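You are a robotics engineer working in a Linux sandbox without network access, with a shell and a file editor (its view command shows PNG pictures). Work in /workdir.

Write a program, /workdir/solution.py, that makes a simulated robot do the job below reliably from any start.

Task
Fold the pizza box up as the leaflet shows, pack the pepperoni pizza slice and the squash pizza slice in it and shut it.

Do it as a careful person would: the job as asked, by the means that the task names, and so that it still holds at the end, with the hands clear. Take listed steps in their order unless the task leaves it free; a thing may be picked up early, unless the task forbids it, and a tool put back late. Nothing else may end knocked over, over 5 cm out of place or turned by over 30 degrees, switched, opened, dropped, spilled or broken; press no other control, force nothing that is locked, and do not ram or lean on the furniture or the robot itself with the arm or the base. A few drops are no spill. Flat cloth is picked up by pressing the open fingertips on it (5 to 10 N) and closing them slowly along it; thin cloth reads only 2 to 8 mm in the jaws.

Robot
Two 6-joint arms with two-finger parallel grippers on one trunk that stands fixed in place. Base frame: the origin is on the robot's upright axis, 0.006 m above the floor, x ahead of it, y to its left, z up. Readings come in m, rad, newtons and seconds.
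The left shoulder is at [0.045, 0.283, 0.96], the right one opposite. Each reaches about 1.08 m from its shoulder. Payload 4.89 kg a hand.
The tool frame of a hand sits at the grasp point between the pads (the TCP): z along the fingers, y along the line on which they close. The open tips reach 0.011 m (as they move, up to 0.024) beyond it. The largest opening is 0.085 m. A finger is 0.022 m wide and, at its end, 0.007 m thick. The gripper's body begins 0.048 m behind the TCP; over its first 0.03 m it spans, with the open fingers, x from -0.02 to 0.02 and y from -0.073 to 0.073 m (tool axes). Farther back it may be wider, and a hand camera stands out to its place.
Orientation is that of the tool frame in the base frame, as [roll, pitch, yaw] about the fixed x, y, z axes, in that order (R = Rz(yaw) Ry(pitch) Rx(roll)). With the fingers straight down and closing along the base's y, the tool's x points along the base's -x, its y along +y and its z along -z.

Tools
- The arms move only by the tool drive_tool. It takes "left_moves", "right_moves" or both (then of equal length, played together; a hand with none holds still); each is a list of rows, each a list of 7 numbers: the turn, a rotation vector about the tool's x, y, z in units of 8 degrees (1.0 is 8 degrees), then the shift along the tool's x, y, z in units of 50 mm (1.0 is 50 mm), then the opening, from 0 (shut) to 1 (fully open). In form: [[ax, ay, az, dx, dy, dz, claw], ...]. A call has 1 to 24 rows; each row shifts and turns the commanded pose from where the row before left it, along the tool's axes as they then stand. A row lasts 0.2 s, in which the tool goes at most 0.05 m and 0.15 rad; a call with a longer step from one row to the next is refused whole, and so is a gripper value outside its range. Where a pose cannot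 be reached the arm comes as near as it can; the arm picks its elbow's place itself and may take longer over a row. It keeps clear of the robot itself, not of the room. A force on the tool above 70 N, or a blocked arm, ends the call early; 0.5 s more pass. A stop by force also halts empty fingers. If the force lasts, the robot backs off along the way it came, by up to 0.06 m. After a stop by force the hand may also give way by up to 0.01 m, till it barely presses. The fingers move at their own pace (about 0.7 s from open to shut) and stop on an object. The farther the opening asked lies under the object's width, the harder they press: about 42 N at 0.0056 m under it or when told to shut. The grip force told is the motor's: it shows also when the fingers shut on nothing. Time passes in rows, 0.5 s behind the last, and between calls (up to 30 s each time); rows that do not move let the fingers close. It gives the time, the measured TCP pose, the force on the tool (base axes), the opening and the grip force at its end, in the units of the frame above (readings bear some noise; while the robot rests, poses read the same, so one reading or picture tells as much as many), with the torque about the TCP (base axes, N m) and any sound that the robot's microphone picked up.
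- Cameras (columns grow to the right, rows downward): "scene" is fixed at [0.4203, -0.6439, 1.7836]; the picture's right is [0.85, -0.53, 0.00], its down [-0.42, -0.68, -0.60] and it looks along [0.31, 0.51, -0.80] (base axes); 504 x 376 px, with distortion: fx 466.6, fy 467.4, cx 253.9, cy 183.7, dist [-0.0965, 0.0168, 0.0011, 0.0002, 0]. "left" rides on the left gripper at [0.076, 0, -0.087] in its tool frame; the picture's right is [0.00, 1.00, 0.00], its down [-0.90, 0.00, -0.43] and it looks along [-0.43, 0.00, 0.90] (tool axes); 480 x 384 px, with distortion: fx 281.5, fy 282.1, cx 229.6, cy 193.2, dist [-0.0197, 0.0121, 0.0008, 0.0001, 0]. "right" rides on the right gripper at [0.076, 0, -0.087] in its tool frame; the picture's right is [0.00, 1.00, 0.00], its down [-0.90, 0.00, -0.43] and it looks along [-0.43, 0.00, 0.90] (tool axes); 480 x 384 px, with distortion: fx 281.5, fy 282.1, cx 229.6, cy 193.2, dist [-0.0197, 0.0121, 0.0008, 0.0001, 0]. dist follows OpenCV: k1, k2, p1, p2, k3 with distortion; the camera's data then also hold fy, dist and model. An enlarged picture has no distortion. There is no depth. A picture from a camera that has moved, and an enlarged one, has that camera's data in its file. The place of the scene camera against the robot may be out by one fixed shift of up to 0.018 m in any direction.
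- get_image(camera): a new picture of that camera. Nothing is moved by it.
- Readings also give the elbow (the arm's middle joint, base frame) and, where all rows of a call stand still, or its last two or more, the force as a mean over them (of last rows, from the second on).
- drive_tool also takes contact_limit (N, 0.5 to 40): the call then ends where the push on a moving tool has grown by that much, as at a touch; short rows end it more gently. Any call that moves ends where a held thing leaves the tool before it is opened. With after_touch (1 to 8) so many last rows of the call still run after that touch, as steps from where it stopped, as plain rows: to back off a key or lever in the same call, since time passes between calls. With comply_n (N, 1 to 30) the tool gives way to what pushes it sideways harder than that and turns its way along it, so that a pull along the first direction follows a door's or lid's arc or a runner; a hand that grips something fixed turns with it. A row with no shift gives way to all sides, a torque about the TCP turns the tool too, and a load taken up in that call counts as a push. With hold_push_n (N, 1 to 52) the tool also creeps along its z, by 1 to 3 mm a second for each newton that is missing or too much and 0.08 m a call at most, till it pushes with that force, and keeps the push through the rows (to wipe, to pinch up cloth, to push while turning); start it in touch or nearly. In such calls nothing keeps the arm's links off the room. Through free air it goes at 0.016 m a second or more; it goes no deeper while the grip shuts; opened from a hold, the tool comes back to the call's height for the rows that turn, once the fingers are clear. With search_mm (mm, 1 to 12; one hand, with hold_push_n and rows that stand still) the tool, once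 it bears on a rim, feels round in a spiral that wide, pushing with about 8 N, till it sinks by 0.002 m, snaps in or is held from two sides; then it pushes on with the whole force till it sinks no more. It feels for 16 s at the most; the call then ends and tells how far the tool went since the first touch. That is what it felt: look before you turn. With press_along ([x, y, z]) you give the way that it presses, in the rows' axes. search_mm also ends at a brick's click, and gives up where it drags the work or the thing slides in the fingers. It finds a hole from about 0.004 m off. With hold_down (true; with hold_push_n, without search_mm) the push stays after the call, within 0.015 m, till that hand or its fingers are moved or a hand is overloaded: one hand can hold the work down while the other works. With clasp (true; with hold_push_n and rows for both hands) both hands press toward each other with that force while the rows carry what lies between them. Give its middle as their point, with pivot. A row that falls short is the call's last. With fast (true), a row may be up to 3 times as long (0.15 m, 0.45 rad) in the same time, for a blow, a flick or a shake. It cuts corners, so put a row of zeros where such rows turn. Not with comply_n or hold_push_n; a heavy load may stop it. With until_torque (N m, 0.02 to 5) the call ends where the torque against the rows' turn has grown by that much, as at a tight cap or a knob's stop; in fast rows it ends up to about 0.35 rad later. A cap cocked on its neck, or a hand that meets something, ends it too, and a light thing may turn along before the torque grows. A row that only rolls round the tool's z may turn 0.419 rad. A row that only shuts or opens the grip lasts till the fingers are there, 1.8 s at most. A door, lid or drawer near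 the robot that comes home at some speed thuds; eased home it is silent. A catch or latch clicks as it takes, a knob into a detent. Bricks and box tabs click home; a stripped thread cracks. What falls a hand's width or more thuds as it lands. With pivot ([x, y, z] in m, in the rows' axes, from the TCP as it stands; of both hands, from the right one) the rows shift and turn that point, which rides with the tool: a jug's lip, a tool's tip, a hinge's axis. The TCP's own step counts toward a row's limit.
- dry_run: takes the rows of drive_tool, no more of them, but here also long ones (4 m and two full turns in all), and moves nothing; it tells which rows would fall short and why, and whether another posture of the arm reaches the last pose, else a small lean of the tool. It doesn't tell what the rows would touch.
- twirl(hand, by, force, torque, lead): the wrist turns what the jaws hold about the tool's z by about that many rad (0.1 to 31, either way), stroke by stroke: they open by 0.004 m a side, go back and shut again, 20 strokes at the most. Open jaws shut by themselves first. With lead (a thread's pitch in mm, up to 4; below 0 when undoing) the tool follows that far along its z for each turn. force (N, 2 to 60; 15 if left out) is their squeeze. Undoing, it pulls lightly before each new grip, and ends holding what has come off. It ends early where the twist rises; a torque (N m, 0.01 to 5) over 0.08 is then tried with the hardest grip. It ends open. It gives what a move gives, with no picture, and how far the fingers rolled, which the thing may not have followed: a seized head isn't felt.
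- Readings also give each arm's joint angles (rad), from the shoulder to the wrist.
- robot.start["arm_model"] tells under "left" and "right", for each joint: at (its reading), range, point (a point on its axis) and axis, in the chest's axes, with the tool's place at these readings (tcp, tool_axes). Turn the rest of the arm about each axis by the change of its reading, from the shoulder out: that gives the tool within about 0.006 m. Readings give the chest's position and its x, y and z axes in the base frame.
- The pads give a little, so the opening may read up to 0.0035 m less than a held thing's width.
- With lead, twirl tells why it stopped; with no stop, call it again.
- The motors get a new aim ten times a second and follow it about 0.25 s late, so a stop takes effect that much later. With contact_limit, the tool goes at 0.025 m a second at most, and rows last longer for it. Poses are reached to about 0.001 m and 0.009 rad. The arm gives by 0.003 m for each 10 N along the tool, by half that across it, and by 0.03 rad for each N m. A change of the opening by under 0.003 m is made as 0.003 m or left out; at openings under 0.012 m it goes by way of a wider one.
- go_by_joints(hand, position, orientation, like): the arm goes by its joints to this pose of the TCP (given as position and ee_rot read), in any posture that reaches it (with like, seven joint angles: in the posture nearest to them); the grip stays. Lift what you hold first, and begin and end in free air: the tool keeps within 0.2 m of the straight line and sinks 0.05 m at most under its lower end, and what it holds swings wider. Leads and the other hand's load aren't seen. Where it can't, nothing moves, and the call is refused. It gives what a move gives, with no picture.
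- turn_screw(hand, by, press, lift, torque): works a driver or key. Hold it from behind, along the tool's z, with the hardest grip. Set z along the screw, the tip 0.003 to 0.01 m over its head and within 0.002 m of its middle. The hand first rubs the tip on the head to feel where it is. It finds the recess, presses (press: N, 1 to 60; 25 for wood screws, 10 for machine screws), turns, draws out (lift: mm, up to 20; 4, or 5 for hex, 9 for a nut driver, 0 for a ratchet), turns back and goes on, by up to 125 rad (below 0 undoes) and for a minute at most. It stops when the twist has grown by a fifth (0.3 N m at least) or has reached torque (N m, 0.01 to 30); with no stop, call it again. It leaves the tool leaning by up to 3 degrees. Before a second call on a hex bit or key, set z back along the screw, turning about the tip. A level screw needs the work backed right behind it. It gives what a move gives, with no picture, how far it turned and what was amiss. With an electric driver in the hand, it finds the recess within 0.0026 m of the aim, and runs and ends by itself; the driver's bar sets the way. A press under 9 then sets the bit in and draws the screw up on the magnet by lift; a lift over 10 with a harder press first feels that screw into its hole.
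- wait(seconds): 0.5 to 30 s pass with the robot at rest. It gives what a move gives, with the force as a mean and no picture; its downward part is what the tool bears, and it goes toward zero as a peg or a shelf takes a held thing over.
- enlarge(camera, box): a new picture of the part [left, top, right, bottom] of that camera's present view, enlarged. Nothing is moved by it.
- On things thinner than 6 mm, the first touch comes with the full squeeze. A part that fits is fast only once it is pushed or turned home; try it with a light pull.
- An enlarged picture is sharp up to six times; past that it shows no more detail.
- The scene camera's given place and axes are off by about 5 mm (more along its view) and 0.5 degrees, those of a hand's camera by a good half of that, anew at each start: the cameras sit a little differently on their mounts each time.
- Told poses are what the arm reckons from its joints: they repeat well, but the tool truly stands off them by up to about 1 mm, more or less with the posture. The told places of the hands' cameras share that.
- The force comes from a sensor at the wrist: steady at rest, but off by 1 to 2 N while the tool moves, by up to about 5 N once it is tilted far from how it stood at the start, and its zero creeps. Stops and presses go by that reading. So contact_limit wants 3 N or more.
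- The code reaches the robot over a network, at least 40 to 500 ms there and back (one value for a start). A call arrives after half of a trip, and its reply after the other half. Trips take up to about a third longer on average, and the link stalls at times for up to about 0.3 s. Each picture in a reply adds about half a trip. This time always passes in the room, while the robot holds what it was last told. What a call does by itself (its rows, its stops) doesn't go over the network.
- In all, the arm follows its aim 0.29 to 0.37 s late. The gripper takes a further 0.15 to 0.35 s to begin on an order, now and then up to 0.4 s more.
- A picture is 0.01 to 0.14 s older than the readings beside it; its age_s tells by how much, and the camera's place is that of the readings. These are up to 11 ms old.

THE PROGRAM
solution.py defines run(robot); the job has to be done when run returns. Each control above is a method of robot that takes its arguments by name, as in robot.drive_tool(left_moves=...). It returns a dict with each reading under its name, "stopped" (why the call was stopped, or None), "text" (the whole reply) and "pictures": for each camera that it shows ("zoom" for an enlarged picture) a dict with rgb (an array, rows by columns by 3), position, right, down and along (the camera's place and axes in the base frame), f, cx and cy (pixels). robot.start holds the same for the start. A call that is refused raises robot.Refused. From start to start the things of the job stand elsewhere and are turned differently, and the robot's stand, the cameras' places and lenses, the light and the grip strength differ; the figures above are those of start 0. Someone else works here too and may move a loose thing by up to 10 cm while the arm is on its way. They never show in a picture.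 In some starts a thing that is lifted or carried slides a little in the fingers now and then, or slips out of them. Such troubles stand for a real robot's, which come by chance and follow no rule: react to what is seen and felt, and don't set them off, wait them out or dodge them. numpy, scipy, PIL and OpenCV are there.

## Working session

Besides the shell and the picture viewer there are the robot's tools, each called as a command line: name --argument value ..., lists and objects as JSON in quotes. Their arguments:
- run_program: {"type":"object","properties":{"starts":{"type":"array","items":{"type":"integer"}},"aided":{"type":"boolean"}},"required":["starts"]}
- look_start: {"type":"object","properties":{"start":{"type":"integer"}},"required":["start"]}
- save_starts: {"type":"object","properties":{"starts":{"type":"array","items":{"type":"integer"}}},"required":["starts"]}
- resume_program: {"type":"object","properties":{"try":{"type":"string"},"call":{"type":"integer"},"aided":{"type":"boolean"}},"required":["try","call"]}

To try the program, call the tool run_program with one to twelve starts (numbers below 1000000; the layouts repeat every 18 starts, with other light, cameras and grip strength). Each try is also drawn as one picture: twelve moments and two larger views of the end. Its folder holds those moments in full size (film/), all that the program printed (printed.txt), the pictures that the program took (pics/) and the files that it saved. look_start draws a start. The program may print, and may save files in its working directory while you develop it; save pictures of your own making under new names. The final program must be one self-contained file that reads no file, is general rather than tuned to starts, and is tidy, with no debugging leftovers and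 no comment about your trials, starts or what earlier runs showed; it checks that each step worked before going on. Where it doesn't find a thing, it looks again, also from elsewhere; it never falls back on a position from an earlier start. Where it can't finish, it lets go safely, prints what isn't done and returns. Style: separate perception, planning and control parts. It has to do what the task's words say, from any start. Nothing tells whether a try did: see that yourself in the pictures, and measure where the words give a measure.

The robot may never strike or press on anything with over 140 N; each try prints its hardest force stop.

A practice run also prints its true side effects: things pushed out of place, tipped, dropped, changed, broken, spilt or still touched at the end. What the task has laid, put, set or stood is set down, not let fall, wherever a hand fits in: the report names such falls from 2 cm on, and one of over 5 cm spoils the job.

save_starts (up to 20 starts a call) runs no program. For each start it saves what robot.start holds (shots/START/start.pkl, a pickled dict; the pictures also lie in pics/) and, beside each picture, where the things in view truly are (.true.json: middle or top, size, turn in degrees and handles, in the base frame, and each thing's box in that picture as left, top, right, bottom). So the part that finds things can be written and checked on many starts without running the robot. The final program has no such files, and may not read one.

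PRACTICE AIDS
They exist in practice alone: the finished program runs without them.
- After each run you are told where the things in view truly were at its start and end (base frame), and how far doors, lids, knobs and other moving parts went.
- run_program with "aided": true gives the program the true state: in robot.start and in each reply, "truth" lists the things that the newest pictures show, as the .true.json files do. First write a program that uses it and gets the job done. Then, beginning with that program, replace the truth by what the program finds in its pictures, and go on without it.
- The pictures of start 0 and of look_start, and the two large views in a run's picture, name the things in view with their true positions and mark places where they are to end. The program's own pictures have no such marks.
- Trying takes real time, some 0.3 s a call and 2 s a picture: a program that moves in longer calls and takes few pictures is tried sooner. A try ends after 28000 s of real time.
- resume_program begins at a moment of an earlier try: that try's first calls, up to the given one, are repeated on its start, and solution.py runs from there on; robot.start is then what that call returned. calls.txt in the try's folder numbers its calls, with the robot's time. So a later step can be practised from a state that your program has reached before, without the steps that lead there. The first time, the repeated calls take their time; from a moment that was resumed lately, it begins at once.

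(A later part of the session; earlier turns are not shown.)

```bash
cd /workdir && ls && wc -l src/*.py dev/hook.py
```

```text
__pycache__
build.sh
dev
l2.sh
last.sh
mont.py
pics
runs
shots
solution.py
src
start0
v
  182 src/1_geometry.py
  323 src/2_perception.py
  270 src/3_planning.py
  103 src/4_control.py
  475 src/5_job.py
  103 dev/hook.py
 1456 total
```

```bash
cd /workdir && cat src/5_job.py
```

```text
# ======================================================================== the job

SET_TIME = 4.0  # seconds for which a fold is held, so that the crease takes
TRIES = 3


class Job:
    """The steps. Each one looks before it acts and checks its result, so that it can be tried again."""

    def __init__(self, robot):
        self.arms = Arms(robot)
        self.cameras = {hand: Camera() for hand in HANDS}
        self.box = self.edge = None
        self.folds = dict.fromkeys(PANELS, 0.0)

    # ---- moves in the frame of the box

    def hand(self, end):
        return "left" if end * self.box.handed > 0 else "right"

    def at(self, end):
        return self.box.local_pose(self.arms.aim[self.hand(end)])

    def truly_at(self, end):
        return self.box.local_pose(self.arms.measured(self.hand(end)))

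    def go(self, end, *poses, **options):
        hand = self.hand(end)
        return self.arms.drive({hand: [steepened(hand, self.box.pose(p)) for p in poses]}, **options)

    def hop(self, end, goal):
        """The way to a pose over the top of the box."""
        height = max(100, 55 + max(slab.outline[:, 2].max() for slab in box_shape(self.folds)))
        return [shifted(p, max(0.0, height - p.p[2]) * Z) for p in (self.at(end), goal)] + [goal]

    def fly(self, end, pose):
        """Goes to a pose high in the air, or as near to it as the arm reaches."""
        pose, now = self.box.local_pose(drawn_in(self.hand(end), self.box.pose(pose))), self.at(end)
        if np.linalg.norm(pose.p - now.p) > 20 or not np.allclose(pose.R, now.R, atol=0.1) or pose.gap != now.gap:
            self.go(end, *self.hop(end, pose))

    def park(self, end):
        self.fly(end, parked(end))

    def hold(self, end, x, y, R, force=18.0):
        """Pins the card to the table with shut fingers."""
        hand, spot = self.hand(end), tip_on(vec(x, y, CARD / 2), R)
        if self.arms.force(hand)[2] > force / 2 and np.linalg.norm(self.at(end).p - spot.p) < 15:
            return
        self.park(-end)
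        self.go(end, *self.hop(end, shifted(spot, 16 * Z)), *[shifted(spot, z * Z) for z in (9, 5, 2)])
        self.arms.press(hand, force, vec(-0.2, 0, -1))
        if self.arms.force(hand)[2] < force / 2 or abs(self.at(end).p[2] - spot.p[2]) > 8:
            raise Trouble("the finger does not pin the card")

    def sink(self, end, goal):
        """Makes up for the give of the arm, till the fingers truly are as low as the goal."""
        for depth in np.arange(2, 17, 2):
            self.go(end, *[shifted(goal, -depth * Z)] * 3)
            if self.truly_at(end).p[2] < goal.p[2] + 0.5:
                break

    def swing_by_rim(self, end, path):
        outside, beside = way_under(path[0])
        self.go(end, *self.hop(end, outside))
        self.go(end, beside, *path, step=14)

    def withdraw(self):
        """Lets go and draws both hands out along their fingers, the one that pins the card last."""
        for hand in sorted(HANDS, key=lambda h: h in self.arms.pressing):
            pose = self.arms.measured(hand)
            if pose.gap > 3 and self.arms.grip(hand) > 1:
                pose = pose._replace(gap=min(pose.gap + 14, MAX_GAP))
                self.arms.drive({hand: [pose] * 3})
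            if self.box and pose.p[2] < self.box.origin[2] + 200:
                out = shifted(pose, -70 * pose.R[:, 2])
                self.arms.drive({hand: [steepened(hand, shifted(out, z * Z)) for z in (0, 60)]}, step=15)
        if self.box:
            for end in sorted((FRONT, BACK), key=lambda e: -self.at(e).p[2]):
                self.park(end)

    # ---- looking

    def view(self, hand):
        other = HANDS[hand == "left"]
        return View(self.arms.picture(hand), self.cameras[hand], self.arms.measured(hand), self.arms.measured(other))

    def look(self, end, y, *creases):
        """Finds the box anew from above, with the angles of these creases."""
        for pose in (overview(y), overview(80, 360), overview(80 + end * 120, 400)):
            self.fly(end, pose)
            seen = track_box(self.view(self.hand(end)), self.box, self.folds, creases)
            if seen:
                self.box, self.folds = seen
                return
            if self.hand(-end) not in self.arms.pressing:
                self.park(-end)
        raise Trouble("the box is not to be seen")

    def survey(self):
        """Finds the blank, the table's height and edge, and how the cameras sit on the hands."""
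        for x, y, z in ((640, 0, 1120), (700, 100, 1180), (700, -100, 1180)):
            self.arms.drive({"left": [Pose(vec(x, y + 160, z), PLUMB, 0.0)] * 3,
                             "right": [Pose(vec(x, y - 220, z), PLUMB, 0.0)] * 3})
            views = [self.view(hand) for hand in HANDS]
            self.box = find_blank(views)
            if self.box:
                break
        else:
            raise Trouble("the blank is not to be seen")
        views = []
        for end in (BACK, FRONT):
            self.park(-end)
            for pose in (Pose(vec(0, 80 + end * 200, 200), upright(end), 0.0), overview(80 + end * 100, 380),
                         overview(80 + end * 20)):
                self.fly(end, pose)
                views.append(self.view(self.hand(end)))
        if min(box_share(view, self.box, self.folds) for view in views) < 0.4:
            raise Trouble("the blank has been moved")
        self.go(FRONT, Pose(vec(-30, -50, TIP + 22), PLUMB, 0.0))
        self.arms.press(self.hand(FRONT), 8, seconds=4)
        self.box = calibrate(views, self.box.moved(dz=self.truly_at(FRONT).p[2] - TIP - 1))

    def find_edge(self):
        for back in (70, 130, 10):
            self.fly(FRONT, self.box.local_pose(Pose(self.box.origin + vec(-back, 0, 330), PLUMB, 0.0)))
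            edge = find_table_edge(self.view(self.hand(FRONT)), self.box)
            if edge:
                break
        else:
            raise Trouble("the table's edge is not to be seen")
        from_above = Pose(vec(90, edge.local(self.box.origin)[1] - 60, 300), PLUMB, 0.0)
        self.fly(FRONT, self.box.local_pose(edge.pose(from_above)))
        self.edge = find_table_edge(self.view(self.hand(FRONT)), self.box) or edge

    # ---- sliding

    def push(self, goal):
        """Fingertips gliding on the table push the blank by its two ends."""
        def both(poses, **options):
            self.arms.drive({self.hand(end): poses(sides[end], end) for end in sides}, **options)

        start, sides = self.box, pushing_sides(end_errors(self.box, goal))
        shift, turn = goal.origin - start.origin, goal.yaw - start.yaw
        way = [start.moved(t * shift[0], t * shift[1], t * turn) for t in np.linspace(0, 1, 5)]
        both(lambda side, end: [start.pose(p) for p in self.hop(end, shifted(pusher(side, end, 12), 30 * Z))])
        if min(box_share(self.view(hand), start, self.folds) for hand in HANDS) < 0.0:
            return
        both(lambda side, end: [start.pose(shifted(pusher(side, end, 12), z * Z)) for z in (6, 2, 0, 0)]
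             + [place.pose(pusher(side, end)) for place in way], step=10)
        both(lambda side, end: [goal.pose(shifted(pusher(side, end, 6), z * Z)) for z in (1, 50)])
        self.box = goal

    def slide_to_edge(self):
        self.find_edge()
        self.look(FRONT, 40)
        goal = work_place(self.box, self.edge)
        for _ in range(5):
            if max(map(abs, end_errors(self.box, goal).values())) < 7 and abs(goal.local(self.box.origin)[1]) < 20:
                return
            self.push(goal)
            self.park(BACK)
            self.look(FRONT, 40)
        raise Trouble("the blank does not come to the table's edge")

    # ---- folding

    def start_far_flap(self, presser, hinge, lift_y, width):
        """Pins a far flap to the table and tilts the blank, so that the flap stands up a little afterward."""
        R = rot(X, -presser * 15) @ rot(Z, presser * 25) @ tool(-Z, X)
        self.hold(presser, hinge[0] + 24, hinge[1], R, 20.0)
        up = tilt_path(vec(hinge[0], lift_y, 0), 2 * hinge[0] + width, np.linspace(-3, 60, 9), -presser)
        self.swing_by_rim(-presser, up)
        self.arms.wait(SET_TIME)
        self.go(-presser, *(way_under(up[0]) + up)[::-1], step=30)

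    def fold_long_flap(self, name, y, width, least):
        """Folds a side or a wing nearly flat, till it stays at the least angle."""
        hinge = vec(PANELS[name].hinge[0], y, 0)
        side, ears = np.sign(hinge[0]), [ear for ear in PANELS if PANELS[ear].parent == name]
        self.hold(FRONT, 0, y - 35, upright(FRONT, 35))
        self.look(BACK, y + 75)
        for _ in range(TRIES):
            start = self.folds[name] + (8 if side == FAR and self.folds[name] < 45 else -8)
            path = long_flap_path(hinge, width, np.linspace(start, 160, 13))
            if side == NEAR:
                self.swing_by_rim(BACK, path)
            else:
                self.go(BACK, *self.hop(BACK, shifted(path[0], 20 * X)))
                self.go(BACK, *path, step=14)
            self.sink(BACK, shifted(path[-1], vec(side * 2, 0, -3)))
            self.arms.wait(SET_TIME)
            self.go(BACK, *long_flap_path(hinge, width, np.linspace(145, 75, 5)), step=20)
            self.folds.update({name: 95}, **dict.fromkeys(ears, -35))
            self.look(BACK, y + 75, name, *ears)
            if self.folds[name] >= least:
                return
            if self.folds[name] < 65:
                self.folds.update(dict.fromkeys([name, *ears], 0.0))
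                break
        raise Trouble(f"the {name} does not stay up")

    def fold_side(self, side):
        if side == FAR and self.folds[SIDE[FAR]] < 65:
            self.start_far_flap(FRONT, vec(SIDE_X, 0, 0), 30, SIDE_H)
            self.folds.update({SIDE[FAR]: 21, "back wall": 3, "lid": -1.3})
        self.fold_long_flap(SIDE[side], 20, SIDE_H, 86)

    def fold_wing(self, side):
        if side == FAR and self.folds[WING[FAR]] < 65:
            self.start_far_flap(BACK, vec(WING_X, 255, 0), 205, WING_H)
            self.folds.update({WING[FAR]: 21, "back wall": 0, "lid": 0})
        self.fold_long_flap(WING[side], 240, WING_H, 93)

    def fold_ears(self, end):
        self.hold(-end, 0, -end * 20, upright(-end, 35))
        self.look(end, end * 95)
        for more in (0, 6, 12, None):
            due = [side for side in (FAR, NEAR) if self.folds[EAR[side, end]] < 70]
            if not due:
                return
            if more is None:
                raise Trouble("an ear does not stay in")
            for side in due:
                stop = (160 if end == BACK else 147) + more
                path = ear_path(side, end, np.linspace(-65, stop, 16))
                self.go(end, *self.hop(end, path[0]))
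                self.go(end, *path, step=16)
                self.arms.wait(SET_TIME)
                self.go(end, *ear_path(side, end, np.linspace(stop - 20, 75, 4)))
                self.folds[EAR[side, end]] = 88
            self.look(end, end * 95, *SIDE.values(), EAR[NEAR, end], EAR[FAR, end])

    def raise_end_wall(self, end, name):
        path = end_flap_path(end * WALL_Y, 84, 62, np.linspace(-8, 86, 8))
        self.swing_by_rim(end, path)
        self.folds[name] = 45
        self.arms.wait(SET_TIME)
        self.go(end, *path[:2:-1], shifted(path[3], -45 * X))

    def straighten_sides(self):
        for side in (NEAR, FAR):
            a, b = (Pose(vec(side * x, -55, 32 + TIP), upright(FRONT, 15), 0.0) for x in (130, 97))
            self.go(FRONT, *self.hop(FRONT, a))
            self.go(FRONT, b, b, b, a, step=12)

    def roll_over(self):
        path = push_over_path()
        self.go(FRONT, *self.hop(FRONT, shifted(path[0], -25 * Y)))
        self.go(FRONT, *path, step=8)
        for pose in roll_in_path():
            self.go(FRONT, pose, pose)
        self.go(FRONT, *[on_front_wall(4, 14, 5)] * 4)
        for height, inward in ((4, 2), (5, 0), (8, 0), (11, 0)):
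            self.go(FRONT, *[on_front_wall(height, 0, inward)] * 4)
            if self.truly_at(FRONT).gap < 11.5:
                break
        self.go(FRONT, *[on_front_wall(3, 0)] * 2)
        pinched = 7 < self.truly_at(FRONT).gap < 11.5
        self.go(FRONT, on_front_wall(4, 40))
        self.go(FRONT, on_front_wall(70, 40))
        return pinched

    def seat_tabs(self):
        """Presses on top of the doubled wall till both tabs have clicked into their slots."""
        for x in (0, 45, -25):
            self.go(FRONT, *[shifted(on_front_wall(z, 0), x * X) for z in (70, 70, 70, 58, 53)])
            self.arms.press(self.hand(FRONT), 32, seconds=1.4)
            if self.arms.clicks >= 2:
                break

    def fold_front_wall(self):
        self.hold(BACK, 0, 20, upright(BACK, 35))
        self.look(FRONT, -95, "front wall")
        if self.folds["front wall"] < 35:
            self.raise_end_wall(FRONT, "front wall")
        self.straighten_sides()
        if self.folds["front wall"] < 80 and not self.roll_over():
            raise Trouble("the inner wall does not come down")
        self.folds.update(dict.fromkeys(("front wall", "wall top", "inner wall", *SIDE.values()), 90))
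        self.seat_tabs()
        self.park(FRONT)
        self.look(BACK, 60, "front wall")
        if self.folds["front wall"] < 80:
            raise Trouble("the front wall springs open")

    def fold_flap(self):
        for stop in (140, 150, 160):
            self.hold(FRONT, 0, 255, upright(FRONT, 35), 22)
            path = end_flap_path(FLAP_Y, 68, 28, np.linspace(-15, stop, 11))
            self.swing_by_rim(BACK, path)
            self.arms.wait(SET_TIME)
            self.go(BACK, path[-3], shifted(path[-3], 30 * Y))
            self.folds.update({"flap": 76, "back wall": 2.5, "lid": -1.3})
            self.park(BACK)
            self.look(FRONT, 150, "flap")
            if self.folds["flap"] > 62:
                return
        raise Trouble("the lid's flap does not stay up")

    def raise_back_wall(self):
        self.hold(FRONT, 0, -10, upright(FRONT, 20))
        self.raise_end_wall(BACK, "back wall")
        self.park(BACK)
        self.look(FRONT, 0, "back wall")
        if self.folds["back wall"] < 22:
            raise Trouble("the back wall does not stay up")

    # ---- packing

    def spot(self, kind, pose=None):
        """Looks for a slice that lies on the table, on the board or in the box."""
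        if pose:
            self.arms.drive({PACKER: [pose] * 2})
        return find_slice(self.view(PACKER), kind, self.box.origin[2] + 5, 7)

    def locate(self, kind):
        for x, y in ((740, -350), (680, -120), (680, -560), (850, -200), (850, -500), (620, 80)):
            place = self.spot(kind, drawn_in(PACKER, Pose(vec(x, y, self.box.origin[2] + 330), PLUMB, MAX_GAP)))
            if place:
                self.fly(-self.box.handed, self.box.local_pose(slice_view(place)))
                place = self.spot(kind)
            if place:
                return place
        raise Trouble(f"the {kind} slice is not to be seen")

    def reach_for(self, kind):
        """Brings the open jaws over a slice, following it for as long as it is found elsewhere."""
        place = None
        for _ in range(8):
            place = place or self.locate(kind)
            grasp = slice_grasp(place)
            if grasp is None:
                path, place = rake_path(place), None
                self.arms.drive({PACKER: [shifted(path[0], 30 * Z), path[0]]})
                self.arms.drive({PACKER: path[1:]}, step=10)
                continue
            before, place = place, self.spot(kind, shifted(grasp, 60 * Z))
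            if place and np.linalg.norm(place.origin - before.origin) < 15 and slice_grasp(place):
                return place
        raise Trouble(f"the {kind} slice cannot be reached")

    def take(self, kind):
        """Feels for what the slice lies on and grips it gently just above that."""
        place = self.reach_for(kind)
        grasp = slice_grasp(place)
        if max(abs(self.box.local(place.origin))) < SIDE_X:
            place.origin[2] = self.box.origin[2] + CARD / 2
            grasp = slice_grasp(place)._replace(gap=62.0)
            self.arms.drive({PACKER: [shifted(grasp, 60 * Z)] * 2})
        else:
            self.arms.drive({PACKER: [shifted(grasp, 20 * Z)] * 2})
            if not self.arms.drive({PACKER: [shifted(grasp, -25 * Z)]}, step=2, contact_limit=3.5):
                raise Trouble("the fingers feel nothing under the slice")
            felt = self.arms.measured(PACKER).p[2] - tip_on(place.origin, grasp.R, grasp.gap).p[2]
            if felt > 9:
                raise Trouble("a finger came down on something")
            place, grasp = place.moved(dz=felt), shifted(grasp, felt * Z)
        self.arms.drive({PACKER: [grasp] * 2}, step=8)
        seen = find_slice(self.view(PACKER), kind, place.origin[2])
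        if not seen or np.linalg.norm(seen.origin - place.origin) > 12:
            raise Trouble(f"the {kind} slice is not between the fingers")
        self.arms.drive({PACKER: [grasp._replace(gap=57.0)] * 2})
        self.arms.drive({PACKER: [grasp._replace(gap=SLICE_GRIP)] * 3})
        return place, self.arms.aim[PACKER]

    def carry(self, kind, place, grasp):
        end, path = -self.box.handed, carry_path(grasp, place, self.box, BERTHS[kind])
        self.arms.drive({PACKER: path[:1]}, step=4)
        self.arms.drive({PACKER: path[1:]}, step=22, carrying=True)
        held = find_slice(self.view(PACKER), kind, self.box.origin[2] + 12)
        slid = np.clip(self.box.local(held.origin)[1] - BERTHS[kind][1], -20, 20) if held else 0.0
        self.go(end, shifted(self.at(end), vec(0, -slid, -2)), shifted(self.at(end), vec(0, -slid, -11)), step=4)
        self.go(end, *[self.at(end)._replace(gap=58.0)] * 3)
        self.go(end, shifted(self.at(end), 60 * Z), step=15)

    def packed(self, kind):
        self.look(-self.box.handed, 0, "back wall")
        place = find_slice(self.view(PACKER), kind, self.box.origin[2] + CARD / 2)
        return place is not None and in_berth(place, self.box, BERTHS[kind])

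    def pack(self, kind):
        self.park(self.box.handed)
        if not self.packed(kind):
            self.carry(kind, *self.take(kind))
            if not self.packed(kind):
                raise Trouble(f"the {kind} slice does not lie in its place")

    # ---- shutting

    def lower_lid(self):
        """One hand props the front wall while the other brings the lid down; then the first takes the lid over."""
        self.go(FRONT, *self.hop(FRONT, against_end_wall(FRONT, 25)), against_end_wall(FRONT, 6),
                against_end_wall(FRONT, 0))
        self.swing_by_rim(BACK, lid_path(self.folds["back wall"], self.folds["lid"]))
        self.folds.update({"back wall": 90, "lid": 68})
        clear = against_end_wall(FRONT, 40)
        self.go(FRONT, clear, shifted(clear, 110 * Z), shifted(astride_flap(19, 22, 34), 45 * Z))
        self.view(self.hand(FRONT))
        self.go(FRONT, astride_flap(19, 22, 34), step=12)
        self.go(BACK, shifted(self.at(BACK), 40 * Z))

    def prop_back_wall(self):
        self.go(BACK, *self.hop(BACK, against_end_wall(BACK, 30)))
        self.go(BACK, against_end_wall(BACK, 0), step=8)

    def lid_slope(self):
        self.park(BACK)
        self.look(FRONT, 0, "back wall", "lid")
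        return 180 - self.folds["back wall"] - self.folds["lid"]

    def shut(self):
        if self.lid_slope() > 10:
            self.lower_lid()
            self.prop_back_wall()
            for stage in ((19, 35, 26), (19, 48, 19), (14, 48, 19), (8, 48, 19), (4, 22, 19), (0, 0, 19)):
                self.go(FRONT, *[astride_flap(*stage)] * 2, step=6)
            self.folds.update({"lid": 90, "flap": 90})
        else:
            self.prop_back_wall()
        self.go(FRONT, *[on_front_wall(z, 0, 5) for z in (70, 70, 70, 58, 53)])
        self.arms.press(self.hand(FRONT), 18)
        self.go(BACK, *[against_end_wall(BACK, -4)] * 3, against_end_wall(BACK, 30), step=8)
        if self.lid_slope() > 3:
            raise Trouble("the lid does not stay down")

    def push_back(self):
        """Pushes the box fully onto the table."""
        a, b = (Pose(vec(x, 0, 15 + TIP), PLUMB, MAX_GAP) for x in (-125, -25))
        self.go(FRONT, *self.hop(FRONT, a))
        self.go(FRONT, b, shifted(b, -15 * X), step=8)
        self.box = Place(self.box.point(74 * X), self.box.yaw, self.box.handed)
        self.lid_slope()

    def steps(self):
        return [
            ("find the blank", self.survey),
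            ("slide the blank to the table's edge", self.slide_to_edge),
            *[(f"fold up the {SIDE[side]}", partial(self.fold_side, side)) for side in (FAR, NEAR)],
            ("fold in the back ears", partial(self.fold_ears, BACK)),
            ("fold in the front ears", partial(self.fold_ears, FRONT)),
            ("roll the front wall over the ears", self.fold_front_wall),
            *[(f"fold up the {WING[side]}", partial(self.fold_wing, side)) for side in (FAR, NEAR)],
            ("fold up the lid's flap", self.fold_flap),
            ("raise the back wall", self.raise_back_wall),
            *[(f"pack the {kind} slice", partial(self.pack, kind)) for kind in BERTHS],
            ("shut the lid", self.shut),
            ("push the box back onto the table", self.push_back),
        ]

    def attempt(self, step):
        """Tries a step a few times. Returns None once it has worked, else the last trouble."""
        trouble = None
        for _ in range(TRIES):
            try:
                if trouble and self.edge:
                    self.look(FRONT, 60)
                return step()
            except Trouble as caught:
                trouble = caught
            with suppress(Trouble):
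                self.withdraw()
        return trouble


def run(robot):
    job = Job(robot)
    steps = job.steps()
    for number, (_, step) in enumerate(steps):
        trouble = job.attempt(step)
        if trouble:
            print(f"Gave up because {trouble}. Not done: " + "; ".join(name for name, _ in steps[number:]) + ".")
            return
    print("The box is folded, packed and shut.")
```

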